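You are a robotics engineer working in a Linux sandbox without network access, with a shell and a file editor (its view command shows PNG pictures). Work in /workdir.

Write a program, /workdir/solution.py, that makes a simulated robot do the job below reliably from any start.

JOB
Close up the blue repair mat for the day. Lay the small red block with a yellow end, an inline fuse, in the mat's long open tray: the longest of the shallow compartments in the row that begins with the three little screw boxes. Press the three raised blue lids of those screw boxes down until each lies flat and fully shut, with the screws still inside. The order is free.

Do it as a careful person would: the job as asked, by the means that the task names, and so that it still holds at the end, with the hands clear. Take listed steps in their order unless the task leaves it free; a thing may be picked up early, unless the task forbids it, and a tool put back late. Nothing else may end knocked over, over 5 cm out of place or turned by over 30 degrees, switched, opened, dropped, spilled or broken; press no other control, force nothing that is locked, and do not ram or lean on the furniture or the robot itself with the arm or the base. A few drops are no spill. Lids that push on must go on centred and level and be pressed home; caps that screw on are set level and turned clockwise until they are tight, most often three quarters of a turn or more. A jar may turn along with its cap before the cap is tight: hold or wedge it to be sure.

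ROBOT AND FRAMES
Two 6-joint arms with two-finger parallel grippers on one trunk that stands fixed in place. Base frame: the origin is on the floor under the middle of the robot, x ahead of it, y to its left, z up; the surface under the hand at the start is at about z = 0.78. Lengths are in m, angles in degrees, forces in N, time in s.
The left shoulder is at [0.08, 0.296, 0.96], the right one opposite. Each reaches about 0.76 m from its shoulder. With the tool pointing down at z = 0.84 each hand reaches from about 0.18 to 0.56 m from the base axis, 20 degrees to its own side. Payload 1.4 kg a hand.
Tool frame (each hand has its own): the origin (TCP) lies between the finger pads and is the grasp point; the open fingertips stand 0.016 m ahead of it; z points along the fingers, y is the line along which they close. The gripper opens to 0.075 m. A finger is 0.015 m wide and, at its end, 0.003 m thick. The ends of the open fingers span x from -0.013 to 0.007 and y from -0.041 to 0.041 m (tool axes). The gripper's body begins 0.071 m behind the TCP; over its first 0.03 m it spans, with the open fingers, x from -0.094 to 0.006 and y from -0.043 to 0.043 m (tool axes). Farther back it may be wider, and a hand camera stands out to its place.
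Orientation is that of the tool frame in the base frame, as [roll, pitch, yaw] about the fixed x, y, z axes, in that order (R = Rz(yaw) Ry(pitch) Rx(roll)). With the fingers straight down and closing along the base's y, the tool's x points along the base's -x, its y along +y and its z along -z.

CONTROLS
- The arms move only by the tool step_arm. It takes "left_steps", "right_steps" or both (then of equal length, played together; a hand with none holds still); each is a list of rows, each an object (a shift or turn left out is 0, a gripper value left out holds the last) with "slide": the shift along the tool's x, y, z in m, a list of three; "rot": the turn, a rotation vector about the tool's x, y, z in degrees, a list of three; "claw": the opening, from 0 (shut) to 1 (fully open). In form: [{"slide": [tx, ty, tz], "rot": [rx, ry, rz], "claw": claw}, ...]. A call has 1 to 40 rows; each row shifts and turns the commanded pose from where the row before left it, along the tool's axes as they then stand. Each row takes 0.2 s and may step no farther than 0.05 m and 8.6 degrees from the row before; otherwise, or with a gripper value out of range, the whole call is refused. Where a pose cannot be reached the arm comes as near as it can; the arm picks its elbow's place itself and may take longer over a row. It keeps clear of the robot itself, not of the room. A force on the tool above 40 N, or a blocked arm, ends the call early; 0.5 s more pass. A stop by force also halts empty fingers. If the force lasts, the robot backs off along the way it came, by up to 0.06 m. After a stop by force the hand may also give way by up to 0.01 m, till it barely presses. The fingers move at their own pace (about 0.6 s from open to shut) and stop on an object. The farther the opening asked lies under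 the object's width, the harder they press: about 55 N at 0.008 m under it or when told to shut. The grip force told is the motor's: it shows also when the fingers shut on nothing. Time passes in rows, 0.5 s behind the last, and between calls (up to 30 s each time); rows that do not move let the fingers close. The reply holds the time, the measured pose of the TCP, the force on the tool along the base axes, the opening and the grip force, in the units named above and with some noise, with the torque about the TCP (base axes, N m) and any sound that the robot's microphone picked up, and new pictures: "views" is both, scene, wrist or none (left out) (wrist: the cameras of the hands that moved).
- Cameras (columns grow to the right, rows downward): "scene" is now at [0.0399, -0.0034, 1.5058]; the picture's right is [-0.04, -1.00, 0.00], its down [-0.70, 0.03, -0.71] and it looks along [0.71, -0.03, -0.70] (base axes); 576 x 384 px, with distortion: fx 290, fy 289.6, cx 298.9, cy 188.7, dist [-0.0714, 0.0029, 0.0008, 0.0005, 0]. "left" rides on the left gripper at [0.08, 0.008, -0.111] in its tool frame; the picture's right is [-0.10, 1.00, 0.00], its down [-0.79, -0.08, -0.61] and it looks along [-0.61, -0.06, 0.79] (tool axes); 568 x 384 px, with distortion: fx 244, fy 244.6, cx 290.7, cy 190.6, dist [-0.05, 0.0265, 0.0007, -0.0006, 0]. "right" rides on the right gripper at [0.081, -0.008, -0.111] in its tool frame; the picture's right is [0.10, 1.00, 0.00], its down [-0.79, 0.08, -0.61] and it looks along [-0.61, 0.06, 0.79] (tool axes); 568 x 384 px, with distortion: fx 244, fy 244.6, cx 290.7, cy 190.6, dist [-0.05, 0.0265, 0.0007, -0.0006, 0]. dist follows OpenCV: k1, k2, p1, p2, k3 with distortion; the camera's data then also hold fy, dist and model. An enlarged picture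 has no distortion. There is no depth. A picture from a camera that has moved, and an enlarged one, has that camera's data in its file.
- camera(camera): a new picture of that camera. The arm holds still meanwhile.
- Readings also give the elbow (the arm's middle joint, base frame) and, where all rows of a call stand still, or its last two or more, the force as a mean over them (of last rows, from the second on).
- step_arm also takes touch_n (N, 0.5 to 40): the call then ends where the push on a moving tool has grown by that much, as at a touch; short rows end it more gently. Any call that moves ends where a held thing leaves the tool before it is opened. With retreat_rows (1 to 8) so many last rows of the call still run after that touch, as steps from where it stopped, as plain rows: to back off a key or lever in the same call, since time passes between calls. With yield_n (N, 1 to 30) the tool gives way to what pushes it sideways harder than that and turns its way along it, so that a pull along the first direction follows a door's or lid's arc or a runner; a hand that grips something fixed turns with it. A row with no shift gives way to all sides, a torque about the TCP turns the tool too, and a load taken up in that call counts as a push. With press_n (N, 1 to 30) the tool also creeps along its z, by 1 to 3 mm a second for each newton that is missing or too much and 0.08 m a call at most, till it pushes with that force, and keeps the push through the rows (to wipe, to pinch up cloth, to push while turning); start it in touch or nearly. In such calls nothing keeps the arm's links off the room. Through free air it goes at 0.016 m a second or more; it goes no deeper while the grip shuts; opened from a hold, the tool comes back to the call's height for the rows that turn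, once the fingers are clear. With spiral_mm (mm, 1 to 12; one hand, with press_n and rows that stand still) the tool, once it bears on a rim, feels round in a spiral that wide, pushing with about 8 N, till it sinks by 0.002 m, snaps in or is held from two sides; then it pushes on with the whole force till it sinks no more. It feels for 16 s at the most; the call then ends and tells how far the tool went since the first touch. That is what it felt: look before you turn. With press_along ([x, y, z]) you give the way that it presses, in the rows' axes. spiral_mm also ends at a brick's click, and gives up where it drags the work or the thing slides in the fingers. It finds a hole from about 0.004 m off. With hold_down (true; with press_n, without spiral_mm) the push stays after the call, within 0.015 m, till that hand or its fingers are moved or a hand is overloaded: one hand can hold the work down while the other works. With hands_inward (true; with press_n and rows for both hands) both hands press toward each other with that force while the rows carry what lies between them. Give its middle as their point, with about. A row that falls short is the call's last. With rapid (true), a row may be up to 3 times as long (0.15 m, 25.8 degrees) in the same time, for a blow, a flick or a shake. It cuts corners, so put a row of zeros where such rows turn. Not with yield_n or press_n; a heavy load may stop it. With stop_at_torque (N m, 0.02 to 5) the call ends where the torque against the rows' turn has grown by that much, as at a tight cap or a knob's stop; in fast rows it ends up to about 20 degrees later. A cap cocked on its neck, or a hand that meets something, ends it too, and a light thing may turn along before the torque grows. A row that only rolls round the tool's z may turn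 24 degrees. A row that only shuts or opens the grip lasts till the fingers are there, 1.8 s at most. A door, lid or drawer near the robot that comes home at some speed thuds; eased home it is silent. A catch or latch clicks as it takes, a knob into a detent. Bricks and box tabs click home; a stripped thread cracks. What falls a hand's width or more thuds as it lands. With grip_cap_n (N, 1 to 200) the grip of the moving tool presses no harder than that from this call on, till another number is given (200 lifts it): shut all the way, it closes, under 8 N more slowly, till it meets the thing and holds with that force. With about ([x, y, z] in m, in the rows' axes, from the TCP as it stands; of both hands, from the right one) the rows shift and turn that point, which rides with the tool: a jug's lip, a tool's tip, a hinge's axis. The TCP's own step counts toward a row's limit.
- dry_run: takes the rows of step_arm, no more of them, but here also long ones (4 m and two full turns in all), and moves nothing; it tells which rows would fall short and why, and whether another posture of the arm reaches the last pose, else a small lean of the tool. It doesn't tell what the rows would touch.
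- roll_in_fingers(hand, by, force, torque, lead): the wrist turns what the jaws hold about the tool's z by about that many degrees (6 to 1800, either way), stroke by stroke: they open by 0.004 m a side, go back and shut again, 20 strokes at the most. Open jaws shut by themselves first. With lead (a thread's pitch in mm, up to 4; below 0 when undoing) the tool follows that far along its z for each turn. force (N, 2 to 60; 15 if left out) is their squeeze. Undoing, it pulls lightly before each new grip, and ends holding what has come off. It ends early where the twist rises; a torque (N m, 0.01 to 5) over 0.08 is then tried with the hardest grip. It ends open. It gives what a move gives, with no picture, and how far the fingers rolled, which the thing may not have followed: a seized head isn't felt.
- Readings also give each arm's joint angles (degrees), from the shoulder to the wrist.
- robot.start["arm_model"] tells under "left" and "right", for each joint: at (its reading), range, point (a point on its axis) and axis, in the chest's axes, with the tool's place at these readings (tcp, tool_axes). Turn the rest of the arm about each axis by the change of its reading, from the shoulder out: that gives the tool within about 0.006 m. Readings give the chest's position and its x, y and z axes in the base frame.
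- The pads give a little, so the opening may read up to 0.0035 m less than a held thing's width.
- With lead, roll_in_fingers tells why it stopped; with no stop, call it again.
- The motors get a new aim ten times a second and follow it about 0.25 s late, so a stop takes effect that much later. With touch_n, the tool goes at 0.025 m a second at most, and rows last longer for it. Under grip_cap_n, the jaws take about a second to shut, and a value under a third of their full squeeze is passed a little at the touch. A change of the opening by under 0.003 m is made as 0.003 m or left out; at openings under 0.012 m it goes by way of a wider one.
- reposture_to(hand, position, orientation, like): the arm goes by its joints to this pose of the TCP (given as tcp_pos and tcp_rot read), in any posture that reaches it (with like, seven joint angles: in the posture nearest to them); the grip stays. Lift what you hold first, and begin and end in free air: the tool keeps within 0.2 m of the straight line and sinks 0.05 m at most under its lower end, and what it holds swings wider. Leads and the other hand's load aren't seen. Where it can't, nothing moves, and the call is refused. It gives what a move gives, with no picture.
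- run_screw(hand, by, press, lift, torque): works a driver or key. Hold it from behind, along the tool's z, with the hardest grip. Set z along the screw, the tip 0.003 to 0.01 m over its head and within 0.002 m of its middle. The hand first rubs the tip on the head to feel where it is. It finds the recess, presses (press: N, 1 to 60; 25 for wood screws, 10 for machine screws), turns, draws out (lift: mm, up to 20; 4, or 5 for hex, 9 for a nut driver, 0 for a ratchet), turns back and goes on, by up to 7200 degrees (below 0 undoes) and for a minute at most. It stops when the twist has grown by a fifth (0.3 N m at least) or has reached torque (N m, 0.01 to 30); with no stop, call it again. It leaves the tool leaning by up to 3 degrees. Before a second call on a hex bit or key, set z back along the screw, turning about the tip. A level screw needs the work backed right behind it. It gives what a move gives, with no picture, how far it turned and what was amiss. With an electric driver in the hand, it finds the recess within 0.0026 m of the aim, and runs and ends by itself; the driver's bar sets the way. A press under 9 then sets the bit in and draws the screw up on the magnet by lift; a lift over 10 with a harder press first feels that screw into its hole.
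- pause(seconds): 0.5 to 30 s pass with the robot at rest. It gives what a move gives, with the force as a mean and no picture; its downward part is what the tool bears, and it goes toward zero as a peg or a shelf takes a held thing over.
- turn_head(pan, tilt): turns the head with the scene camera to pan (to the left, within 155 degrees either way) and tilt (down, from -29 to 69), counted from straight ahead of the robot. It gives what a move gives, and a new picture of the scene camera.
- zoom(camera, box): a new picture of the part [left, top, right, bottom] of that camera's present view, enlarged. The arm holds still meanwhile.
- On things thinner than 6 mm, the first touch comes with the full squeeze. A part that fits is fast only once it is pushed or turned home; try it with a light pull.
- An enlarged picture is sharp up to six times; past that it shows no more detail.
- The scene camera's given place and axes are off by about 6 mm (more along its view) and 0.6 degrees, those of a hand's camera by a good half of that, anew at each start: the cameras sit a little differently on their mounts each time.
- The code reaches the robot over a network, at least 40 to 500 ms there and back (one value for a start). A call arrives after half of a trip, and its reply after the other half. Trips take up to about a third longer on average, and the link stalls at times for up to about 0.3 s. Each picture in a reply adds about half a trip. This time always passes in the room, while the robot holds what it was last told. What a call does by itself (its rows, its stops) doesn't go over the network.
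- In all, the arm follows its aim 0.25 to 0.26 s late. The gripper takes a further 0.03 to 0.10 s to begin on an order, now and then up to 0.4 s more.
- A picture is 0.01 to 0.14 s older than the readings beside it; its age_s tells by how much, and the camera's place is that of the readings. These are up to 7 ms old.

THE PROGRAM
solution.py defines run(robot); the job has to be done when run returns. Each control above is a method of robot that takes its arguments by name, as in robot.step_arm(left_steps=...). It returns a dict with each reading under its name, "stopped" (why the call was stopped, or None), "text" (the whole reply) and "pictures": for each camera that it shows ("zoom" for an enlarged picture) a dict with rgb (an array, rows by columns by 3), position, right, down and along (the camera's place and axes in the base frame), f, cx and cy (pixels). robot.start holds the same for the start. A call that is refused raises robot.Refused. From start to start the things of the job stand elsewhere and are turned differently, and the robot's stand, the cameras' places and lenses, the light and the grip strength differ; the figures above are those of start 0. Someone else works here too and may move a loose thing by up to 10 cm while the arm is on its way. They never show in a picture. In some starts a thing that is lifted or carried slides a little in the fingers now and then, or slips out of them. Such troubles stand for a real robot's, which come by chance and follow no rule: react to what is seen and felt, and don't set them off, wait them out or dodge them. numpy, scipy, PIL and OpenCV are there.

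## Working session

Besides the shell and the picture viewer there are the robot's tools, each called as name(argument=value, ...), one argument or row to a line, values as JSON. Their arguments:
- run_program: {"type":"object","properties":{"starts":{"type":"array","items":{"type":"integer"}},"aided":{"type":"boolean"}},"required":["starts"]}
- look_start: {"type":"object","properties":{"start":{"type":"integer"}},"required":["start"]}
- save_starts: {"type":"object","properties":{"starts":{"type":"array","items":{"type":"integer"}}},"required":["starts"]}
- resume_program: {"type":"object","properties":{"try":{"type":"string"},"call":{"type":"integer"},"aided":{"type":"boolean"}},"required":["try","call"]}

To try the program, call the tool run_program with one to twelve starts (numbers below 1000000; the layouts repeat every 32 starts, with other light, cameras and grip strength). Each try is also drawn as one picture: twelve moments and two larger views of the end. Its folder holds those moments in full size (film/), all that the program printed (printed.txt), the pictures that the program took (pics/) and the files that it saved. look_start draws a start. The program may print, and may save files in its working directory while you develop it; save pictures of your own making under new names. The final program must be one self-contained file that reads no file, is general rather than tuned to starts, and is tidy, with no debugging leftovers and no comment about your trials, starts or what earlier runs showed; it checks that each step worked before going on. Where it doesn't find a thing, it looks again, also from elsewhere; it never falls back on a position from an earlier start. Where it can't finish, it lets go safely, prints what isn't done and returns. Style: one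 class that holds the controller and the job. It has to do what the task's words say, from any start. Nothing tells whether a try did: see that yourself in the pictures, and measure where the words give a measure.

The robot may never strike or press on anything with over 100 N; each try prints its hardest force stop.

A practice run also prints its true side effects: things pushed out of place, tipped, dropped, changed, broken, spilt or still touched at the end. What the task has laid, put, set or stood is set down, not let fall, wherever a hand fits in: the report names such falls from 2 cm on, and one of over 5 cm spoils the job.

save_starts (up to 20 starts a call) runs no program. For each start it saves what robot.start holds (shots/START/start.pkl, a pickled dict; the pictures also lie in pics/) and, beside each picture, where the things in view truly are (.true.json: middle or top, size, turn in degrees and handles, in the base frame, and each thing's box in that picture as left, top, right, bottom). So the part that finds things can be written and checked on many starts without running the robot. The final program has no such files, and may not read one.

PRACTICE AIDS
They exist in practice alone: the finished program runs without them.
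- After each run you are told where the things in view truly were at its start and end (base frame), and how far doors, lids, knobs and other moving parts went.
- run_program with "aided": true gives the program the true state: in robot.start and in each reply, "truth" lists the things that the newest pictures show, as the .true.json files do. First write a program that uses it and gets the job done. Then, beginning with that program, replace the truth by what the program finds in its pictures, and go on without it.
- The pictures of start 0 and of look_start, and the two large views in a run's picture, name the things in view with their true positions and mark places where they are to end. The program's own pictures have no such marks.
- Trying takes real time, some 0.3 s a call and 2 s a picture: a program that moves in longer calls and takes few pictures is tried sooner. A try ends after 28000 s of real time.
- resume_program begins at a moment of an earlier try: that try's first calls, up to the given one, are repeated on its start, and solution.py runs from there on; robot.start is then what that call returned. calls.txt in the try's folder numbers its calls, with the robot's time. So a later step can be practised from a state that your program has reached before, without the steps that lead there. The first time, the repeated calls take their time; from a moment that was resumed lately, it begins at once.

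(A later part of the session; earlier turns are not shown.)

```bash
cd /workdir && ls && wc -l main.py && sed -n 1,470p main.py
```

```text
calib.py
cam.py
dev.py
exp1.py
exp2.py
exp3.py
exp4.py
fit.py
fits.pkl
held.py
kin.py
main.py
mc.py
mk.sh
mont.py
moved.py
old
pics
q1.py
q2.py
q3.py
q4.py
replay.py
runs
shots
show.py
solution.py
start0
summ.py
t1.py
t2.py
t3.py
t4.py
v
926 main.py
"""Shuts the repair mat's three screw boxes and lays the inline fuse in its long tray.

The head camera finds the mat and the fuse. Each hand then corrects its own pose by fitting the
mat's rims in its camera, and finds heights by touch.

A "pose" is [x, y, z, yaw, pitch, roll] of the fingertips in the base frame (m, degrees); at zero
angles the fingers point down, and a positive pitch points them ahead. A "frame" is a 4 x 4 matrix.
"""
import itertools
import re

import cv2
import numpy as np
from scipy.optimize import least_squares
from scipy.spatial import cKDTree
from scipy.spatial.transform import Rotation

HANDS = ("left", "right")
BENCH_Z = 0.78
PARK = {"left": [0.30, 0.38, 0.97, 0, 0, 0], "right": [0.28, -0.46, 0.97, 0, 0, 0]}
ELBOW_RESERVE = 0.014   # an arm that is stretched farther sways and misreads its forces
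HEAD_VIEWS = ((-6, 56), (-28, 52), (18, 52), (-6, 42), (-6, 68))

# The gripper, in its tool frame.
FINGERS_DOWN = np.diag([-1.0, 1.0, -1.0])
TIP = np.array([0.0, 0.0, 0.016])
TIP_CORNER = np.array([0.003, 0.0015, 0.016])   # as the hand camera sees it; y is added to half the gap
FULL_GAP = 0.075
FINGER_HULL = np.array([[x, thickness, z] for back, thickness, z in (
    (-0.008, 0.003, 0.016), (-0.014, 0.005, 0.006), (-0.020, 0.007, -0.004), (-0.032, 0.012, -0.016),
    (-0.045, 0.018, -0.029)) for x in np.linspace(0.006, back, 3)])
BODY_HULL = np.array([[-0.094, 0.043, -0.071], [-0.094, -0.043, -0.071], [0.092, 0.0, -0.102]])

# The mat, in its own frame: origin over its middle at the height of the rims, x toward the boxes.
MAT_HALF = np.array([0.150, 0.225])
MAT_HEIGHT = 0.009
FLOOR_DEPTH = 0.006
POCKETS = ((0.1012, 0.1408, 0.1976, 0.2199), (0.1012, 0.1408, 0.1605, 0.1949),
           (0.1012, 0.1408, 0.1205, 0.1559), (0.1012, 0.1408, 0.0785, 0.1159),
           (0.0960, 0.1393, -0.0075, 0.0736), (0.0853, 0.1388, -0.1746, -0.0316),
           (0.0619, 0.0924, 0.1555, 0.2198), (0.0619, 0.0924, 0.0486, 0.1516),
           (0.0619, 0.0924, -0.0278, 0.0445))
# Edges as (from, to, height, direction away from the upper side).
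OUTLINE = (((0.1495, -0.177), (0.1495, 0.070), 0, (1, 0)), ((0.1495, 0.205), (0.1495, 0.223), 0, (1, 0)),
           ((0.1495, -0.220), (0.1495, -0.183), -0.004, (1, 0)), ((0.060, 0.2245), (0.148, 0.2245), -0.001, (0, 1)),
           ((-0.145, 0.2245), (0.055, 0.2245), -0.004, (0, 1)), ((-0.145, -0.2245), (0.145, -0.2245), -0.004, (0, -1)),
           ((-0.15, -0.22), (-0.15, 0.22), -0.006, (-1, 0)))
LEDGES = (((0.058, -0.030), (0.058, 0.222), 0, (-1, 0)), ((0.080, -0.177), (0.080, -0.035), 0, (-1, 0)),
          ((0.082, -0.179), (0.146, -0.179), 0, (0, -1)), ((0.060, -0.0324), (0.078, -0.0324), 0, (0, -1)),
          ((0.089, -0.157), (0.134, -0.157), 0, (0, 1)), ((0.089, -0.1635), (0.134, -0.1635), 0, (0, -1)))
# Searches for the mat: how far the camera may be off (shifts, then turns), the reach, and the tilts, turns and lifts to try.
HEAD_SEARCH = (np.array([0.04, 0.04, 0.015, 0.012, 0.012, 0.06]), 0.045,
               list(itertools.product([0], [0], (-3, -1.5, 0, 1.5, 3), (-0.012, 0, 0.012))))
WIDE_SEARCH = (np.array([0.015, 0.015, 0.008, 0.06, 0.06, 0.06]), 0.045,
               list(itertools.product((-4, 0, 4), (-4, 0, 4), (-6, -3, 0, 3, 6), (-0.008, 0, 0.008))))
NEAR_SEARCH = (np.array([0.004, 0.004, 0.003, 0.02, 0.02, 0.02]), 0.012,
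               list(itertools.product((-1.5, 1.5), (-1.5, 1.5), (-1.5, 0, 1.5), [0])))
TRAY_MIDDLE = np.array([0.112, -0.091, -FLOOR_DEPTH])
TRAY_HALF = np.array([0.026, 0.058])
HINGE_X = 0.149
LID_Y = (0.178, 0.138, 0.097)
RESTING_FORCE = 6
MOST_FORCE = 34

# The fuse, in its own frame (x toward the yellow end): rounded boxes as (middle, half size, radius).
FUSE_SIZE = np.array([0.053, 0.020, 0.013])
FUSE_PARTS = (((-0.0066, 0, 0), (0.0199, 0.0099, 0.0068), 0.003), ((0.0199, 0, 0), (0.0066, 0.0082, 0.0054), 0.002))
# Fits of the fuse, lying flat or else on a rim or its edge: leeway in height and tilt, rolls to try, tolerance.
FUSE_FITS = ((0.001, 0.03, (0,), 0.0007), (0.003, 0.25, (0, 90), 0.0010))
CORNERS = np.array(list(itertools.product((-1, 1), repeat=3)))
BEARINGS = np.array([[np.cos(a), np.sin(a)] for a in np.radians(np.arange(0, 360, 7.5))])
HOVER = 0.06
CARRY = 0.030


def frame(rotation, position):
    result = np.eye(4)
    result[:3, :3], result[:3, 3] = rotation, position
    return result


def inverse(t):
    return frame(t[:3, :3].T, -t[:3, :3].T @ t[:3, 3])


def apply(t, points):
    return np.asarray(points) @ t[:3, :3].T + t[:3, 3]


def nudge(change, about):
    """The motion that turns by the rotation vector change[3:] about a point and shifts by change[:3]."""
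    turn = Rotation.from_rotvec(change[3:]).as_matrix()
    return frame(turn, change[:3] + about - turn @ about)


def difference(new, old, point):
    """The change, as nudge takes it, that brings a point of the frame old to its place in new."""
    return np.r_[apply(new, point) - apply(old, point), Rotation.from_matrix(new[:3, :3] @ old[:3, :3].T).as_rotvec()]


def level_frame(position, yaw, roll=0):
    return frame(Rotation.from_euler("ZX", [yaw, roll], degrees=True).as_matrix(), position)


def heading(t):
    return np.degrees(np.arctan2(t[1, 0], t[0, 0]))


def wrap(angle):
    return (angle + 180) % 360 - 180


def tool_axes(poses):
    return Rotation.from_euler("ZYX", np.asarray(poses)[..., 3:] * [1, -1, 1], degrees=True).as_matrix() @ FINGERS_DOWN


def tool_frame(pose):
    axes = tool_axes(pose)
    return frame(axes, pose[:3] - axes @ TIP)


def raised(pose, height):
    return np.asarray(pose) + [0, 0, height, 0, 0, 0]


def camera_frame(picture):
    return frame(np.column_stack([picture["right"], picture["down"], picture["along"]]), picture["position"])


def project(picture, camera, points):
    """Pixels of points; those that the lens can't see land far outside the picture."""
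    local = (np.asarray(points) - camera[:3, 3]) @ camera[:3, :3]
    x, y = (np.clip(local[..., i] / np.maximum(local[..., 2], 1e-3), -2, 2) for i in (0, 1))
    k1, k2, p1, p2, _ = picture.get("dist", np.zeros(5))
    r2 = x * x + y * y
    gain = 1 + k1 * r2 + k2 * r2 * r2
    u = x * gain + 2 * p1 * x * y + p2 * (r2 + 2 * x * x)
    v = y * gain + p1 * (r2 + 2 * y * y) + 2 * p2 * x * y
    pixels = np.stack([picture["cx"] + picture["f"] * u, picture["cy"] + picture.get("fy", picture["f"]) * v], -1)
    pixels[(local[..., 2] < 0.02) | (r2 > 3)] = -1000
    return pixels


def on_plane(picture, camera, pixels, height):
    """Where the rays through pixels meet a level plane; NaN for rays that miss it."""
    lens = np.array([[picture["f"], 0, picture["cx"]], [0, picture.get("fy", picture["f"]), picture["cy"]], [0, 0, 1]])
    flat = cv2.undistortPoints(np.asarray(pixels, float).reshape(-1, 1, 2), lens,
                               np.asarray(picture.get("dist", np.zeros(5)), float))[:, 0]
    rays = np.c_[flat, np.ones(len(flat))] @ camera[:3, :3].T
    rays[rays[:, 2] > -0.05] = np.nan
    return camera[:3, 3] + rays * ((height - camera[2, 3]) / rays[:, 2:])


def sample(layer, pixels):
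    pixels = pixels.astype(np.float32)
    return cv2.remap(layer, pixels[..., 0], pixels[..., 1], cv2.INTER_LINEAR, borderValue=(np.nan,) * 4)


def channels(picture):
    return cv2.GaussianBlur(picture["rgb"].astype(np.float32), (0, 0), 0.6).transpose(2, 0, 1)


def mat_layers(picture):
    """For each pixel: how blue it is (0 to 1), and the logarithm of its brightness."""
    r, g, b = channels(picture)
    blue = np.clip((np.minimum(b - r, 1.8 * (g - r)) / (r + g + b + 40) - 0.08) / 0.16, 0, 1)
    return np.dstack([blue, np.log(g + b + 10)])


def fuse_masks(picture):
    """The pixels that are red, those that are yellow, and those that may be red under glare."""
    r, g, b = channels(picture)
    warmth, hue = (r - b) / (r + 25), (g - b) / np.maximum(r - b, 1)
    red = (warmth > 0.40) & (hue < 0.3)
    glare = (warmth > 0.2) & (hue < 0.4) & (r > (0.5 * np.median(r[red]) if red.any() else 255))
    return red, (warmth > 0.5) & (hue >= 0.3), glare & (warmth < 0.5)


def cleaned(mask, size):
    return cv2.morphologyEx(mask.astype(np.uint8), cv2.MORPH_OPEN, np.ones((size, size), np.uint8))


def distance_from(mask):
    return cv2.distanceTransform((~mask).astype(np.uint8), cv2.DIST_L2, 3)


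def touching(labels, region):
    """The labelled patches that reach into a region."""
    return np.isin(labels, labels[region & (labels > 0)])


def odd_pixels(picture):
    """The patches of an enlarged picture that are brighter, darker, redder or smoother than the bench's cloth."""
    bench = mat_layers(picture)[..., 0] < 0.3
    r, g, b = np.log(cv2.medianBlur(picture["rgb"], 11).transpose(2, 0, 1) + 10.0)
    tone = np.maximum(r, g) - np.median(np.maximum(r, g)[bench])
    light = cv2.GaussianBlur(np.log(picture["rgb"].max(2) + 10.0), (0, 0), 1.5)
    grain = cv2.blur(np.abs(light - cv2.GaussianBlur(light, (0, 0), 4)), (15, 15))
    smooth = cleaned(bench & (grain < 0.4 * np.percentile(grain[bench], 70)), 17)
    odd = (tone > 0.55) | (tone < -0.85) | (r - g > 0.3) | (distance_from(smooth > 0) < 16)
    _, labels, stats, _ = cv2.connectedComponentsWithStats(cleaned(odd & bench, 3))
    return np.argwhere((labels > 0) & (stats[labels, 4] > 200))[:, ::-1]


def edge_strength(upper, lower):
    """How much two samples of mat_layers look like the sides of a rim, and of the mat's outline."""
    rim = np.tanh((upper[..., 1] - lower[..., 1]) / 0.2) * np.minimum(upper[..., 0], lower[..., 0]) ** 2
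    return np.nan_to_num(rim), np.nan_to_num(upper[..., 0] - lower[..., 0])


class RepairMatJob:
    """The controller and the job. A step that fails raises RuntimeError, and the job looks afresh."""

    def __init__(self, robot):
        self.robot = robot
        self.state = robot.start
        self.given_mount = {hand: inverse(self.read_frame(hand)) @ camera_frame(robot.start["pictures"][hand])
                            for hand in HANDS}
        self.mount = {}                                    # hand cameras in the tool frame, once calibrated
        self.error = {hand: np.zeros(6) for hand in HANDS}  # from the read tool frame to the true one
        self.edge_points, self.edge_normals, self.on_outline = self.mat_edges()
        self.scene = self.scene_camera = self.mat = None
        self.clicks = 0
        self.pressed_home = set()
        self.holding = None
        self.failed_grips = []                              # their yaws

    # ---------------------------------------------------------------- moving

    def read_frame(self, hand):
        axes = Rotation.from_euler("xyz", self.state[hand + "_tcp_rot"], degrees=True).as_matrix()
        return frame(axes, self.state[hand + "_tcp_pos"])

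    def corrected(self, hand, tool, sign=1):
        """The true tool frame for a read one; with sign -1 the other way round."""
        return nudge(sign * self.error[hand], apply(tool, TIP)) @ tool

    def pose(self, hand):
        tool = self.corrected(hand, self.read_frame(hand))
        angles = Rotation.from_matrix(tool[:3, :3] @ FINGERS_DOWN).as_euler("ZYX", degrees=True)
        return np.r_[apply(tool, TIP), angles * [1, -1, 1]]

    def gap(self, hand):
        return self.state[hand + "_finger_gap"]

    def load(self, hand):
        """How hard the hand bears down (N)."""
        return self.state[hand + "_force"][2]

    def path(self, hand, way, pace):
        """Poses, one for each row, that lead through those of way, as near to them as the arm reaches."""
        poses = [self.pose(hand)]
        for goal in self.within_reach(hand, np.array(way, float)):
            step = np.abs(goal - poses[-1])
            count = int(max(np.linalg.norm(step[:3]) / pace, step[3:].sum() / 7)) + 1
            poses += list(np.linspace(poses[-1], goal, count + 1)[1:])
        return self.within_reach(hand, np.array(poses[1:]))

    def move(self, hand, *way, gap=None, pace=0.03):
        """Goes through poses at pace m a row, and on after a row that falls short. Counts the clicks it hears."""
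        for _ in range(8):
            poses = self.path(hand, way, pace)
            rows, last = [], self.read_frame(hand)
            for pose in poses[:40]:
                tool = self.corrected(hand, tool_frame(pose), -1)
                step, last = inverse(last) @ tool, tool
                rows.append({"slide": step[:3, 3].tolist(),
                             "rot": Rotation.from_matrix(step[:3, :3]).as_rotvec(degrees=True).tolist()})
            if gap is not None:
                rows[0]["claw"] = min(gap / FULL_GAP, 1.0)
            self.state = self.robot.step_arm(**{hand + "_steps": rows})
            clicked = "click" in self.state["text"]
            self.clicks += clicked
            if self.state["stopped"] and not clicked:   # a lid that snaps shut may jolt the hand to a stop
                raise RuntimeError(f"the {hand} hand was {self.state['stopped']}")
            short = re.search(r"out of reach.*?row (\d+)", self.state["text"])
            way = poses[int(short.group(1)) if short else len(rows):]
            if self.state["stopped"] or len(way) == 0:
                return
        raise RuntimeError(f"the {hand} hand can't get there")

    def set_gap(self, hand, gap):
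        self.state = self.robot.step_arm(**{hand + "_steps": [{"claw": min(gap / FULL_GAP, 1.0)}, {}, {}]})

    def touch_down(self, hand, goal):
        """Lowers the fingertips to goal, or till the hand bears on something. Tells the height that is left."""
        for _ in range(16):
            height = self.pose(hand)[2] - goal[2]
            if height < 0.002 or self.load(hand) > RESTING_FORCE:
                break
            self.move(hand, raised(goal, max(height - 0.006, -0.002)), pace=0.003)
        return self.pose(hand)[2] - goal[2]

    def rise(self, hand, level):
        """Goes straight up till the fingertips are about at level; a hand that bears down has to be eased first."""
        goal = self.pose(hand)
        goal[2] = level
        for _ in range(4):
            if self.pose(hand)[2] > level - 0.008:
                break
            self.move(hand, goal, pace=0.015)

    def park(self, hand):
        if np.linalg.norm(self.pose(hand)[:3] - PARK[hand][:3]) > 0.03:
            self.rise(hand, BENCH_Z + 0.10)
            self.move(hand, PARK[hand], pace=0.035)

    def within_reach(self, hand, poses):
        """The poses, drawn in toward the shoulder and turned back where they lie beyond the arm's range."""
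        shoulder = np.add(self.robot.start["arm_model"][hand]["point"][0], self.robot.start["chest position"])
        out = poses[:, :2] - shoulder[:2]
        spin = np.sign(poses[:, 3] - np.degrees(np.arctan2(out[:, 1], out[:, 0])))
        for _ in range(30):
            margins = self.reach_margins(hand, poses)
            poses[:, :2] -= 0.003 * out * (margins[:2].min(0) < 0)[:, None]
            poses[:, 3] -= spin * (margins[2] < 0.005)
        return poses

    def reach_margins(self, hand, poses):
        """How far poses lie inside the range of the elbow, the wrist's pitch and its spin; a degree counts as 2 mm."""
        model = self.robot.start["arm_model"][hand]
        chest = np.array(self.robot.start["chest position"])
        base, shoulder, _, elbow, wrist, cross, spindle = np.array(model["point"]) + chest
        spin = np.array(model["axis"][6])
        centre = spindle + spin * ((cross - spindle) @ spin)
        offset = np.array(model["tool_axes"]) @ (centre - chest - model["tcp"])
        upper, fore, link = (np.linalg.norm(v) for v in (elbow - shoulder, wrist - elbow, centre - wrist))
        at = model["at"]
        forearm_bend = at[1] + at[3] - np.degrees(np.arccos((wrist - elbow)[2] / fore))

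        axes = Rotation.from_rotvec(-self.error[hand][3:]).as_matrix() @ tool_axes(poses)
        place = poses[:, :3] - self.error[hand][:3] + axes @ (offset - TIP)
        out = place[:, :2] - base[:2]
        radius = np.linalg.norm(out, axis=1)
        out = out / radius[:, None]
        side = np.c_[-out[:, 1], out[:, 0], np.zeros(len(out))]
        lean = np.arctan2((axes[:, :2, 2] * out).sum(1), axes[:, 2, 2]) % (2 * np.pi)
        ahead = radius - np.linalg.norm((shoulder - base)[:2]) - link * np.sin(lean)
        above = place[:, 2] - shoulder[2] - link * np.cos(lean)
        span = np.hypot(ahead, above)
        inner = np.arccos(np.clip((span ** 2 + fore ** 2 - upper ** 2) / (2 * span * fore), -1, 1))
        wrist_pitch = np.degrees(lean - np.arctan2(ahead, above) - inner) - forearm_bend
        wrist_spin = np.degrees(np.arctan2((axes[:, :, 0] * side).sum(1), (axes[:, :, 1] * side).sum(1)))
        return np.array([upper + fore - span - ELBOW_RESERVE,
                         0.002 * (model["range"][4][1] - np.abs(wrist_pitch)),
                         0.002 * (model["range"][6][1] - np.abs(wrist_spin))])

    # ---------------------------------------------------------------- pictures

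    def enlarge(self, name, picture, pixels, margin):
        """An enlarged picture that holds the given pixels of that camera's plain picture."""
        size = np.array(picture["rgb"].shape[1::-1])
        low, high = pixels.min(0) - margin, pixels.max(0) + margin
        box = size * np.clip(((high - low) / size).max(), 1 / 6, 1)
        corner = np.clip((low + high - box) / 2, 0, size - box)
        return self.robot.zoom(camera=name, box=[int(v) for v in (*corner, *(corner + box))])["pictures"]["zoom"]

    def hand_picture(self, hand):
        """A picture from the hand's camera, once the arm has stopped swaying."""
        self.state = self.robot.pause(seconds=1.0)
        return self.robot.camera(camera=hand)["pictures"][hand]

    def read_frame_of(self, hand, picture):
        return camera_frame(picture) @ inverse(self.given_mount[hand])

    def hand_camera(self, hand, picture):
        return self.corrected(hand, self.read_frame_of(hand, picture)) @ self.mount[hand]

    # ---------------------------------------------------------------- the mat

    @staticmethod
    def mat_edges():
        """Points on the mat's edges, their normals, and which of them lie on its outline."""
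        edges = [(*edge, True) for edge in OUTLINE] + [(*edge, False) for edge in LEDGES]
        for x0, x1, y0, y1 in POCKETS:
            edges += [((x, y0 + 0.002), (x, y1 - 0.002), 0, (n, 0), False) for x, n in ((x0, 1), (x1, -1))]
            edges += [((x0 + 0.002, y), (x1 - 0.002, y), 0, (0, n), False) for y, n in ((y0, 1), (y1, -1))]
        rows = np.array([[*point, height, *normal, 0, outline] for a, b, height, normal, outline in edges
                         for point in np.linspace(a, b, max(2, int(np.hypot(*np.subtract(a, b)) / 0.006)))])
        return rows[:, :3], rows[:, 3:6], rows[:, 6] > 0

    def mat_guesses(self, picture, layers, camera, reach, turns):
        """The camera frames that fit best when the mat is tried at many shifts, for each of turns."""
        cell = 0.0015
        cells = int(reach / cell)
        low = -(MAT_HALF + reach + 0.03)
        x, y = np.meshgrid(*(np.arange(v, -v, cell) for v in low), indexing="ij")
        top = sample(layers, project(picture, camera, np.dstack([x, y, 0 * x])))
        maps = []
        for axis, sign in ((0, 1), (0, -1), (1, 1), (1, -1)):
            for strength in edge_strength(np.roll(top, sign, axis), np.roll(top, -sign, axis)):
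                strength = cv2.GaussianBlur(cv2.dilate(np.maximum(strength, 0), np.ones((3, 3))), (0, 0), 1)
                maps.append(strength - cv2.blur(strength, (21, 21)))
        windows = np.lib.stride_tricks.sliding_window_view(np.array(maps), (2 * cells + 1,) * 2, axis=(1, 2))
        nx, ny = self.edge_normals[:, :2].T
        kind = 2 * np.where(nx != 0, nx < 0, 2 + (ny < 0)) + self.on_outline
        eye = camera[:3, 3]
        middle = (eye - camera[:3, 2] * eye[2] / min(camera[2, 2], -0.8)) * [1, 1, 0]
        found = []
        for turn in turns:
            motion = nudge(np.r_[0, 0, turn[3], np.radians(turn[:3])], middle)
            points = apply(motion, self.edge_points)
            points = eye + (points - eye) * eye[2] / (eye[2] - points[:, 2:])
            index = np.round((points[:, :2] - low) / cell).astype(int) - cells
            inside = ((index >= 0) & (index < windows.shape[1:3])).all(1)
            score = windows[kind[inside], index[inside, 0], index[inside, 1]].sum(0)
            shift = (np.array(np.unravel_index(score.argmax(), score.shape)) - cells) * cell
            found.append((score.max(), inverse(frame(np.eye(3), [*shift, 0]) @ motion) @ camera))
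        return [guess for _, guess in sorted(found, key=lambda item: -item[0])[:4]]

    def edge_offsets(self, picture, layers, camera, reach):
        """How far along its normal each edge point shows in the picture, and how clearly."""
        offsets = np.linspace(-reach, reach, 25)
        upper, lower = (sample(layers, project(picture, camera, self.edge_points[:, None]
                                               + (offsets + side)[:, None] * self.edge_normals[:, None]))
                        for side in (-0.001, 0.001))
        rim, outline = edge_strength(upper, lower)
        strength = np.where(self.on_outline[:, None], outline, rim)
        best = (strength * (1 - 0.3 * (offsets / reach) ** 2)).argmax(1)
        return offsets[best], strength[np.arange(len(best)), best]

    def fit_mat(self, picture, prior, pivot, spread, reach, turns):
        """The camera's frame in the mat's frame, or None.

        spread tells how far the prior may be off: shifts of pivot (a point in the camera's frame), then turns.
        """
        layers = mat_layers(picture)
        best, best_score = None, 0
        for camera in [prior] + self.mat_guesses(picture, layers, prior, reach, turns):
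            for width in (0.005, 0.004, 0.003, 0.002, 0.002):
                offsets, strength = self.edge_offsets(picture, layers, camera, width)
                use = strength > 0.15
                points, slope, offsets = self.edge_points[use], self.edge_normals[use], offsets[use]
                rays = points - camera[:3, 3]
                slope[:, 2] = -(slope * rays).sum(1) / rays[:, 2]
                about = apply(camera, pivot)
                jacobian = -np.hstack([slope, np.cross(points - about, slope)])
                drift, change = difference(camera, prior, pivot), np.zeros(6)
                for _ in range(5):
                    weight = np.sqrt(np.minimum(strength[use] / 0.6, 1)) / 0.002 ** 2
                    weight /= 1 + (3 * (jacobian @ change - offsets) / width) ** 2
                    change = np.linalg.solve(jacobian.T @ (jacobian * weight[:, None]) + np.diag(spread ** -2.0),
                                             jacobian.T @ (weight * offsets) - drift / spread ** 2)
                camera = nudge(change, about) @ camera
            offsets, strength = self.edge_offsets(picture, layers, camera, 0.002)
            matched = ((strength > 0.15) & (np.abs(offsets) < 0.001)).sum()
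            upper = project(picture, camera, self.edge_points - 0.002 * self.edge_normals)
            visible = (sample(layers, upper[:, None])[:, 0, 0] > 0.7).sum()
            score = matched - 2 * ((difference(camera, prior, pivot) / spread) ** 2).sum()
            if matched >= max(60, 0.5 * visible) and score > best_score:
                best, best_score = camera, score
        return best

    def find_mat(self, pan, tilt):
        """Looks that way with the head. Sets the mat's frame and the head camera's, if the mat shows."""
        self.state = self.robot.turn_head(pan=pan, tilt=tilt)
        scene = self.state["pictures"]["scene"]
        given, top = camera_frame(scene), BENCH_Z + MAT_HEIGHT
        count, labels, stats, _ = cv2.connectedComponentsWithStats(cleaned(mat_layers(scene)[..., 0] > 0.6, 3))
        if count < 2:
            return False
        points = on_plane(scene, given, np.argwhere(labels == 1 + stats[1:, 4].argmax())[:, ::-1], top)
        if np.isnan(points).any():
            return False
        middle, _, angle = cv2.minAreaRect((points[:, :2] * 1000).astype(np.float32))
        rough = level_frame([*np.divide(middle, 1000), top], (angle + 45) % 90 - 45)
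        picture = self.enlarge("scene", scene, project(scene, given, apply(rough, CORNERS * [*MAT_HALF, 0])), 10)
        camera = self.fit_mat(picture, inverse(rough) @ given, np.zeros(3), *HEAD_SEARCH)
        if camera is None:
            return False
```

```bash
cd /workdir && sed -n 470,960p main.py
```

```text
            return False
        seen = given @ inverse(camera)
        ray = seen[:3, 3] - given[:3, 3]
        self.mat = level_frame(given[:3, 3] + ray * (top - given[2, 3]) / ray[2], heading(seen))
        self.scene, self.scene_camera = scene, self.mat @ camera
        return True

    def scene_close_up(self, points):
        return self.enlarge("scene", self.scene, project(self.scene, self.scene_camera, points), 8)

    def mat_pose(self, point, yaw=0, pitch=0):
        return np.r_[apply(self.mat, point), heading(self.mat) + yaw, pitch, 0]

    def floor_under(self, point):
        on_mat = (np.abs(apply(inverse(self.mat), point)[:2]) < MAT_HALF).all()
        return BENCH_Z + on_mat * (MAT_HEIGHT - FLOOR_DEPTH)

    # ---------------------------------------------------------------- where a hand truly is

    def calibrate_camera(self, hand):
        """Finds where the camera sits on the hand, from the open fingertips seen against the mat."""
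        given = self.given_mount[hand]
        tips = np.array([(TIP_CORNER + [0, self.gap(hand) / 2, 0]) * [1, side, 1] for side in (-1, 1)])
        plain = self.robot.start["pictures"][hand]
        picture = self.enlarge(hand, plain, project(plain, given, tips), 40)
        fingers = np.argwhere(cleaned(mat_layers(picture)[..., 0] < 0.5, 5))[:, ::-1]
        seen = []
        for tip, beyond in zip(project(picture, given, tips), project(picture, given, tips + [0, 0, 0.01])):
            near = fingers[np.linalg.norm(fingers - tip, axis=1) < 85]
            if len(near) < 100:
                raise RuntimeError(f"the {hand} camera doesn't show the fingertips")
            along = near @ (beyond - tip) / np.linalg.norm(beyond - tip)
            seen.append(near[along > along.max() - 6].mean(0))
        fit = least_squares(lambda shift: (project(picture, frame(np.eye(3), shift) @ given, tips) - seen).ravel(),
                            np.zeros(3), x_scale=0.001)
        if np.abs(fit.fun).max() > 5 or np.linalg.norm(fit.x) > 0.025:
            raise RuntimeError(f"the {hand} camera doesn't show the fingertips clearly")
        self.mount[hand] = frame(np.eye(3), fit.x) @ given

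    def locate_hand(self, hand, far_off=False):
        """Corrects the hand's pose by the mat in its camera. Tells whether that worked."""
        picture = self.hand_picture(hand)
        for spread, reach, turns in (WIDE_SEARCH,) if far_off else (NEAR_SEARCH, WIDE_SEARCH):
            camera = self.fit_mat(picture, inverse(self.mat) @ self.hand_camera(hand, picture),
                                  apply(inverse(self.mount[hand]), TIP), spread, reach, turns)
            if camera is not None:
                tool = self.mat @ camera @ inverse(self.mount[hand])
                self.error[hand] = difference(tool, self.read_frame_of(hand, picture), TIP)
                return True
        return False

    def check_hand(self, hand):
        if not self.locate_hand(hand):
            raise RuntimeError("the mat isn't where it was")

    def bring_over_mat(self, hand):
        """Brings the open hand over the mat, where it calibrates its camera and finds its true pose."""
        other, side = ("right", 0.10) if hand == "left" else ("left", -0.07)
        self.park(other)
        trouble = RuntimeError(f"the {hand} camera doesn't find the mat")
        for ahead, aside in ((0.02, 0), (-0.03, 0), (0.0, -0.4 * side)):
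            self.move(hand, self.mat_pose([ahead, side + aside, 0.09]), gap=FULL_GAP, pace=0.04)
            try:
                if hand not in self.mount:
                    self.calibrate_camera(hand)
                if self.locate_hand(hand, far_off=True):
                    return
            except RuntimeError as error:
                trouble = error
        raise trouble

    # ---------------------------------------------------------------- the lids

    def lid_readings(self):
        """For each lid: how far it stands out behind the mat (m), and how dark the darkest line on its box is."""
        picture = self.scene_close_up(apply(self.mat, [[0.09, 0.21, 0], [0.21, 0.065, 0]]))
        layers = mat_layers(picture)
        readings = []
        for middle in LID_Y:
            x, y = np.meshgrid(np.arange(0.094, 0.22, 0.0004), middle + np.arange(-0.015, 0.0151, 0.0005), indexing="ij")
            top = sample(layers, project(picture, self.scene_camera, apply(self.mat, np.dstack([x, y, 0 * x + 0.002]))))
            behind = (x[:, 0] > HINGE_X + 0.003) & (np.nan_to_num(top[..., 0]).mean(1) > 0.5)
            box = top[x[:, 0] < HINGE_X - 0.004, :, 1]
            darkness = np.percentile((np.median(box, axis=0) - box).max(0), 85)
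            readings.append((behind.sum() * 0.0004, darkness))
        return readings

    def open_lids(self):
        return [lid for lid, (behind, darkness) in enumerate(self.lid_readings())
                if lid not in self.pressed_home or behind > 0.002 or not darkness < 0.65]

    def lid_way(self, lid, pitch):
        """Down behind the raised lid, then forward and down round its hinge."""
        return np.array([self.mat_pose([HINGE_X + 0.004 - radius * np.cos(angle), LID_Y[lid],
                                        0.004 + radius * np.sin(angle)], pitch=pitch)
                         for radius, angle in zip((0.078, 0.046, 0.046, 0.046, 0.046), np.radians([92, 92, 70, 50, 35]))])

    def lid_stance(self, lids):
        """The hand that reaches the lids with the least lean, and that lean."""
        for pitch, hand in itertools.product(range(12, 42, 2), HANDS):
            if all(self.reach_margins(hand, self.lid_way(lid, pitch)).min() > 0.006 for lid in lids):
                return hand, pitch
        raise RuntimeError("the lids are out of reach")

    def shut_lid(self, hand, lid, pitch):
        """Folds a lid down with the shut fingers, then presses near its free edge, ever harder, till it clicks."""
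        way = self.lid_way(lid, pitch)
        spot = self.mat_pose([HINGE_X - 0.039, LID_Y[lid], 0.002], pitch=pitch)
        clicks = self.clicks
        self.move(hand, raised(spot, 0.075), gap=0)
        self.check_hand(hand)
        self.move(hand, way[0], pace=0.02)
        self.move(hand, way[1], pace=0.012)
        self.move(hand, *way[2:], pace=0.01)
        self.move(hand, raised(spot, 0.018), pace=0.006)
        self.check_hand(hand)
        self.move(hand, raised(spot, 0.008), pace=0.006)
        for _ in range(20):
            if self.clicks > clicks or self.load(hand) > MOST_FORCE:
                if np.linalg.norm(self.pose(hand)[:3] - spot[:3]) < 0.012:
                    self.pressed_home.add(lid)
                break
            self.move(hand, np.r_[spot[:2], self.pose(hand)[2] - 0.008, spot[3:]], pace=0.004)
        self.rise(hand, spot[2] + 0.075)

    def shut_lids(self, lids):
        hand, pitch = self.lid_stance(lids)
        self.bring_over_mat(hand)
        for lid in lids:
            self.shut_lid(hand, lid, pitch)

    # ---------------------------------------------------------------- seeing the fuse

    @staticmethod
    def red_spots(picture, camera, height):
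        """Places at that height where the picture shows a red patch of about the fuse's size."""
        count, _, stats, middles = cv2.connectedComponentsWithStats(fuse_masks(picture)[0].astype(np.uint8))
        if count < 2:
            return []
        places = on_plane(picture, camera, middles[1:], height)
        areas = stats[1:, 4] * (((places - camera[:3, 3]) @ camera[:3, 2]) / picture["f"]) ** 2
        return list(places[(areas > 1e-4) & (areas < 25e-4)])

    @staticmethod
    def fuse_extents(picture, camera, fuse):
        """How far the fuse reaches in the picture along each of BEARINGS: as a whole, and its red part."""
        parts = []
        for middle, half, radius in FUSE_PARTS:
            points = apply(fuse, middle + CORNERS * (np.array(half) - radius))
            pixels = project(picture, camera, points)
            depth = np.maximum((points - camera[:3, 3]) @ camera[:3, 2], 0.02)
            slant = np.hypot(1, (pixels - [picture["cx"], picture["cy"]]) @ BEARINGS.T / picture["f"])
            parts.append((pixels @ BEARINGS.T + slant * (radius * picture["f"] / depth)[:, None]).max(0))
        return np.array([np.maximum(*parts), parts[0]])

    def fit_fuse(self, picture, camera, guesses, spread, tolerance):
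        """The fuse's frame from its outline in an enlarged picture, or None. spread is in the base's axes."""
        place = guesses[0][:3, 3]
        scale = picture["f"] / max((place - camera[:3, 3]) @ camera[:3, 2], 0.02)
        red, yellow, glare = fuse_masks(picture)
        red = cleaned(red, 3) | cleaned(glare, 5)
        warm = cleaned(red | yellow, 3)
        count, labels, stats, middles = cv2.connectedComponentsWithStats(red)
        distances = np.linalg.norm(middles - project(picture, camera, place[None]), axis=1)
        patches = [i for i in range(1, count) if stats[i, 4] > 6e-5 * scale ** 2 and distances[i] < 0.04 * scale]
        if not patches:
            return None
        body = labels == max(patches, key=lambda i: stats[i, 4])
        body = touching(labels, distance_from(body) < 0.009 * scale)   # a shadow may cut the red in two
        near = distance_from(body)
        whole = touching(cv2.connectedComponents(warm)[1], near < 0.003 * scale) & (near < 0.022 * scale)
        seen = np.array([(np.argwhere(mask)[:, ::-1] @ BEARINGS.T).max(0) + 0.4 for mask in (whole, body)])

        best, best_cost = None, np.inf
        for guess in guesses:
            def placed(x, guess=guess):
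                return nudge(x[:6] * spread, guess[:3, 3]) @ guess

            def misfit(x):
                offsets = (self.fuse_extents(picture, camera, placed(x)) + x[6] - seen).ravel() / (0.0005 * scale)
                return np.r_[0.5 * offsets / (1 + offsets ** 2) ** 0.25, x]

            fit = least_squares(misfit, np.zeros(7), max_nfev=40)
            error = np.abs(self.fuse_extents(picture, camera, placed(fit.x)) + fit.x[6] - seen).mean() / scale
            if error < tolerance and fit.cost < best_cost:
                best, best_cost = placed(fit.x), fit.cost
        return best

    def find_fuse(self):
        """The fuse's frame by the head camera, and the things round it; None if it doesn't show."""
        tray = apply(self.mat, TRAY_MIDDLE)
        spots = self.red_spots(self.scene, self.scene_camera, BENCH_Z + FUSE_SIZE[2] / 2)
        for place in sorted(spots, key=lambda spot: np.linalg.norm(spot - tray))[:4]:
            picture = self.scene_close_up(place[None])
            place[2] = self.floor_under(place) + FUSE_SIZE[2] / 2
            for lift, tilt, rolls, tolerance in FUSE_FITS:
                guesses = [level_frame(place, yaw, roll) for roll in rolls for yaw in range(0, 360, 60)]
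                fuse = self.fit_fuse(picture, self.scene_camera, guesses,
                                     np.array([0.05, 0.05, lift, tilt, tilt, 2]), tolerance)
                if fuse is not None:
                    return fuse, self.clutter(picture, fuse)
        return None

    def clutter(self, picture, fuse):
        """For a low and a high level: where the things behind the mat would be if they were at that level."""
        pixels = odd_pixels(picture)[::7]
        pixels = pixels[(pixels @ BEARINGS.T > self.fuse_extents(picture, self.scene_camera, fuse)[0] + 20).any(1)]
        if len(pixels) == 0:
            return {}
        low, high = (on_plane(picture, self.scene_camera, pixels, BENCH_Z + height) for height in (0.01, 0.035))
        behind = apply(inverse(self.mat), high)[:, 0] > MAT_HALF[0]
        return {points[0, 2]: points[:, :2] for points in (low[behind], high[behind]) if len(points)}

    def follow_fuse(self, hand, fuse, known):
        """The fuse as the hand's camera sees it. If its place is known to this hand, a red patch there will do.

        Its apparent size tells how far the hand has sagged since it last saw the mat.
        """
        picture = self.hand_picture(hand)
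        camera, expected = self.hand_camera(hand, picture), fuse[:3, 3]
        spots = self.red_spots(picture, camera, expected[2])
        place = min(spots, key=lambda spot: np.linalg.norm(spot - expected), default=None)
        if place is None or np.linalg.norm(place - expected) > 0.05:
            raise RuntimeError("the fuse isn't where it was")
        sight = expected - camera[:3, 3]
        if known and -sight[2] < 0.4 * np.linalg.norm(sight) and np.linalg.norm(place - expected) < 0.03:
            return fuse
        close = self.enlarge(hand, picture, project(picture, camera, place + 0.034 * CORNERS * [1, 1, 0.4]), 6)
        for _, tilt, rolls, tolerance in FUSE_FITS[:1] if known else FUSE_FITS:
            guesses = [frame(fuse[:3, :3], place) @ level_frame([0, 0, 0], 0, roll) for roll in rolls] + [fuse]
            seen = self.fit_fuse(close, self.hand_camera(hand, close), guesses,
                                 np.array([0.03, 0.03, 0.008, tilt, tilt, 0.3]), tolerance)
            if seen is not None:
                shift, turn = np.linalg.norm(seen[:2, 3] - expected[:2]), abs(wrap(heading(seen) - heading(fuse)))
                if shift > (0.012 if known else 0.025) or turn > 12:
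                    raise RuntimeError("the fuse isn't where it was")
                return seen
        if known and np.linalg.norm(place - expected) < 0.03:
            return fuse
        raise RuntimeError("the hand's camera doesn't make out the fuse")

    def in_tray(self, fuse):
        corners = apply(inverse(self.mat) @ fuse, CORNERS * (FUSE_SIZE / 2 - 0.001))
        return (np.abs(corners - TRAY_MIDDLE)[:, :2] < TRAY_HALF).all()

    # ---------------------------------------------------------------- moving the fuse

    def crowding(self, poses, gaps, clutter):
        """A cost for gripping poses whose fingers, body or camera come near the mat's edge or other things."""
        fingers = FINGER_HULL + gaps[:, None, None] * [0, 0.5, 0]
        hull = np.concatenate([fingers, fingers * [1, -1, 1], np.broadcast_to(BODY_HULL, (len(poses), 3, 3))], axis=1)
        points = np.einsum("nij,nkj->nki", tool_axes(poses), hull - TIP) + poses[:, None, :3]
        local = apply(inverse(self.mat), points)
        clearance = np.maximum((np.abs(local[..., :2]) - MAT_HALF).max(-1), local[..., 2] + 0.002)
        cost = (np.clip(1 - clearance.min(1) / 0.008, 0, 1.5) ** 2) * 6
        for level, places in clutter.items():
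            distance = cKDTree(places).query(points[..., :2], distance_upper_bound=0.02)[0]
            clearance = np.hypot(distance, np.maximum(points[..., 2] - level, 0))
            cost += 25 * np.clip(1 - clearance.min(1) / 0.02, 0, 1) ** 2
        return cost

    @staticmethod
    def grip_options():
        """Ways to take the fuse, across its width or by its ends, and how awkward each is in itself.

        Fingers that stand askew turn the fuse square as they shut. short moves the grip toward the near end.
        """
        pitches, rooms = range(-20, 47, 2), (0.026, 0.014)
        turn, skew, pitch, roll, short, room = np.array([
            *itertools.product((0, 180), range(-32, 33, 8), pitches, range(-12, 13, 4), (0, 0.011), rooms),
            *itertools.product((90, 270), [0], pitches, [0], [0], rooms)]).T
        by_ends = turn % 180 != 0
        size = np.where(by_ends, FUSE_SIZE[0], FUSE_SIZE[1])
        slant = np.radians(np.abs(skew))
        return {"turn": turn, "skew": skew, "pitch": pitch, "roll": roll, "by_ends": by_ends, "size": size,
                "along": np.where(by_ends, 0, -0.004 - short * np.cos(np.radians(turn))),
                "gap": np.minimum(size / np.cos(slant) + 0.03 * np.tan(slant) + room, FULL_GAP),
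                "cost": (pitch / np.where(pitch > 0, 24, 12)) ** 2 + np.clip(pitch - 34, 0, None) / 4 + (roll / 7) ** 2
                + (skew / 15) ** 2 + 60 * short + 2.0 * by_ends + 0.7 * (room < 0.02)}

    def grip_pose(self, fuse, grip):
        """The fingertips at the foot of the fuse, for one grip or for all options at once.

        Over the mat they stay above its rims, so as not to pinch one.
        """
        yaw = wrap(heading(fuse) + grip["turn"] + grip["skew"])
        lean, sin, cos = np.sin(np.radians(grip["pitch"])), np.sin(np.radians(yaw)), np.cos(np.radians(yaw))
        x = fuse[0, 3] + fuse[0, 0] * grip["along"] + 0.005 * lean * cos
        y = fuse[1, 3] + fuse[1, 0] * grip["along"] + 0.005 * lean * sin
        tips = np.array([np.stack([x - side * grip["gap"] * sin, y + side * grip["gap"] * cos, x], axis=-1)
                         for side in (-0.5, 0.5)])
        over_mat = (np.abs(apply(inverse(self.mat), tips)[..., :2]) < MAT_HALF).all(-1).any(0)
        foot = np.where(over_mat, self.mat[2, 3], fuse[2, 3] - FUSE_SIZE[2] / 2)
        return np.stack([x, y, foot + 0.001 + 0.005 * np.abs(lean), yaw, grip["pitch"], grip["roll"]], axis=-1)

    def plan_grip(self, fuse, clutter):
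        """The best hand and grip to take the fuse and lay it down with the same lean, so that it stays level."""
        options = self.grip_options()
        grips = self.grip_pose(fuse, options)
        cost = options["cost"] + self.crowding(grips, options["gap"], clutter)
        cost += 2500 * np.maximum(grips[:, 2] - 0.005 * np.abs(np.sin(np.radians(grips[:, 4]))) - fuse[2, 3], 0)
        for yaw in self.failed_grips:
            cost += 6 * (np.abs(wrap(2 * (grips[:, 3] - yaw))) < 40)
        best, best_cost = None, np.inf
        for hand, side in itertools.product(HANDS, (90, -90)):
            lays = grips * [0, 0, 0, 0, 1, 0]
            lays[:, :3] = apply(self.mat, TRAY_MIDDLE)
            lays[:, 3] = np.where(options["by_ends"], 0, side) + heading(self.mat)
            margin = np.min([self.reach_margins(hand, poses) for poses in (
                grips, raised(grips, CARRY), raised((grips + lays) / 2, CARRY), raised(lays, CARRY), lays)], axis=(0, 1))
            total = cost + 7 * np.clip(1 - margin / 0.022, 0, None) ** 2 + np.abs(grips - lays)[:, 3] / 400
            total[margin < -0.008] = np.inf
            i = total.argmin()
            if total[i] < best_cost:
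                best_cost = total[i]
                best = {name: values[i] for name, values in options.items()} | {"hand": hand, "lay_yaw": lays[i, 3]}
        if best is None:
            raise RuntimeError("the fuse is out of reach")
        return best

    def approach_fuse(self, fuse, plan):
        """Brings the open fingers just over the fuse, following it by the hand's camera."""
        hand = plan["hand"]
        hover = raised(self.grip_pose(fuse, plan), HOVER)
        beside = np.clip(apply(inverse(self.mat), hover[:3])[1], -0.1, 0.1)
        self.move(hand, np.r_[apply(self.mat, [0.10, beside, 0.07]), hover[3:]], gap=plan["gap"])
        self.locate_hand(hand)
        self.move(hand, hover, pace=0.02)
        fuse = self.follow_fuse(hand, fuse, known=False)
        for height in (0.036, 0.022, 0.022, 0.022):
            self.move(hand, raised(self.grip_pose(fuse, plan), height), pace=0.008)
            fuse = self.follow_fuse(hand, fuse, known=True)
            if height < 0.03 and np.linalg.norm(self.pose(hand)[:2] - self.grip_pose(fuse, plan)[:2]) < 0.004:
                break
        return fuse

    def holds_fuse(self, hand, plan):
        """Whether the fingers hold the fuse, and nothing more."""
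        return plan["size"] / 2 < self.gap(hand) < plan["size"] + 0.0015 and self.load(hand) > -7

    def pick_fuse(self, fuse, plan):
        """Grips and lifts the fuse. Gives its frame in the tool frame."""
        hand = plan["hand"]
        grip = self.grip_pose(fuse, plan)
        self.failed_grips.append(grip[3])
        if self.touch_down(hand, grip) > 0.009:
            raise RuntimeError("a finger met something beside the fuse")
        self.set_gap(hand, 0)
        self.holding = hand
        if not self.holds_fuse(hand, plan):
            raise RuntimeError("the fingers missed the fuse")
        pose = self.pose(hand)
        pose[3], pose[5] = heading(fuse) + plan["turn"], 0
        held = inverse(tool_frame(pose)) @ fuse
        held[1, 3] = 0
        self.rise(hand, grip[2] + CARRY)
        if not self.holds_fuse(hand, plan):
            raise RuntimeError("the fuse didn't come up alone")
        self.failed_grips.clear()
        return held

    def lay_pose(self, held, plan):
        """The pose that has the held fuse along the middle of the tray, with the lowest point on its floor."""
        pose = np.r_[0, 0, 0, plan["lay_yaw"], plan["pitch"], 0]
        pose[3] += (heading(self.mat) - heading(tool_frame(pose) @ held)) % 180 - 90
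        fuse = tool_frame(pose) @ held
        lowest = min(apply(fuse, CORNERS * (FUSE_SIZE / 2 - 0.001))[:, 2].min() - 0.001,
                     -0.006 * abs(np.sin(np.radians(pose[4]))))
        pose[:3] = apply(self.mat, TRAY_MIDDLE) - [*fuse[:2, 3], lowest]
        return pose

    def lay_fuse(self, held, plan):
        hand, goal = plan["hand"], self.lay_pose(held, plan)
        self.move(hand, raised(goal, CARRY - 0.003), pace=0.02)
        for height in (0.020, 0.012, 0.012, 0.012):
            if not self.holds_fuse(hand, plan):
                raise RuntimeError("the fuse slipped out")
            self.check_hand(hand)
            if height < 0.02 and np.linalg.norm(self.pose(hand)[:2] - goal[:2]) < 0.003:
                break
            self.move(hand, raised(goal, height), pace=0.008)
        goal[2] = self.floor_under(goal[:3]) - 0.002
        self.touch_down(hand, goal)
        self.let_go(hand)

    def let_go(self, hand):
        """Opens the fingers just enough and draws them straight up."""
        self.set_gap(hand, self.gap(hand) + 0.013)
        self.holding = None
        self.rise(hand, self.pose(hand)[2] + 0.03)

    def put_fuse_away(self, fuse, clutter):
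        for hand in HANDS:
            if hand not in self.mount:   # its reach can't be judged before it has seen the mat
                self.bring_over_mat(hand)
        plan = self.plan_grip(fuse, clutter)
        self.bring_over_mat(plan["hand"])
        fuse = self.approach_fuse(fuse, plan)
        self.lay_fuse(self.pick_fuse(fuse, plan), plan)

    # ---------------------------------------------------------------- the job

    def survey(self):
        """The lids that are open and the fuse with its surroundings, from the first view that shows all."""
        lids = None
        for pan, tilt in HEAD_VIEWS:
            if self.find_mat(pan, tilt):
                lids = self.open_lids() if lids is None else lids
                found = self.find_fuse()
                if found:
                    return (lids, *found)
        if lids is None:
            raise RuntimeError("the mat isn't in sight")
        return lids, None, None

    def clear_hands(self):
        """Sets down what is held and parks both hands."""
        hand = self.holding
        if hand:
            if self.gap(hand) > 0.005:
                pose = self.pose(hand)
                self.touch_down(hand, raised(pose, self.floor_under(pose[:3]) - pose[2]))
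            self.let_go(hand)
        for hand in HANDS:
            self.park(hand)

    def run(self):
        troubles = (RuntimeError, ValueError, self.robot.Refused)
        undone = ["nothing could be checked"]
        lid_rounds = fuse_rounds = 0
        for _ in range(20):
            try:
                self.clear_hands()
                lids, fuse, clutter = self.survey()
                stowed = fuse is not None and self.in_tray(fuse)
                undone = [f"lid {lid + 1} isn't shut" for lid in lids] + ["the fuse isn't in the tray"] * (not stowed)
                if lids and lid_rounds < 4:
                    lid_rounds += 1
                    self.shut_lids(lids)
                elif not stowed and fuse_rounds < 7:
                    fuse_rounds += 1
                    if fuse is None:
                        raise RuntimeError("the fuse isn't in sight")
                    self.put_fuse_away(fuse, clutter)
                else:
                    break
            except troubles as trouble:
                print("Looking again:", trouble)
        try:
            self.clear_hands()
        except troubles:
            undone.append("the hands aren't clear")
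        print("Not done: " + "; ".join(undone) if undone else "Done: the lids are shut and the fuse lies in the tray.")


def run(robot):
    RepairMatJob(robot).run()
```

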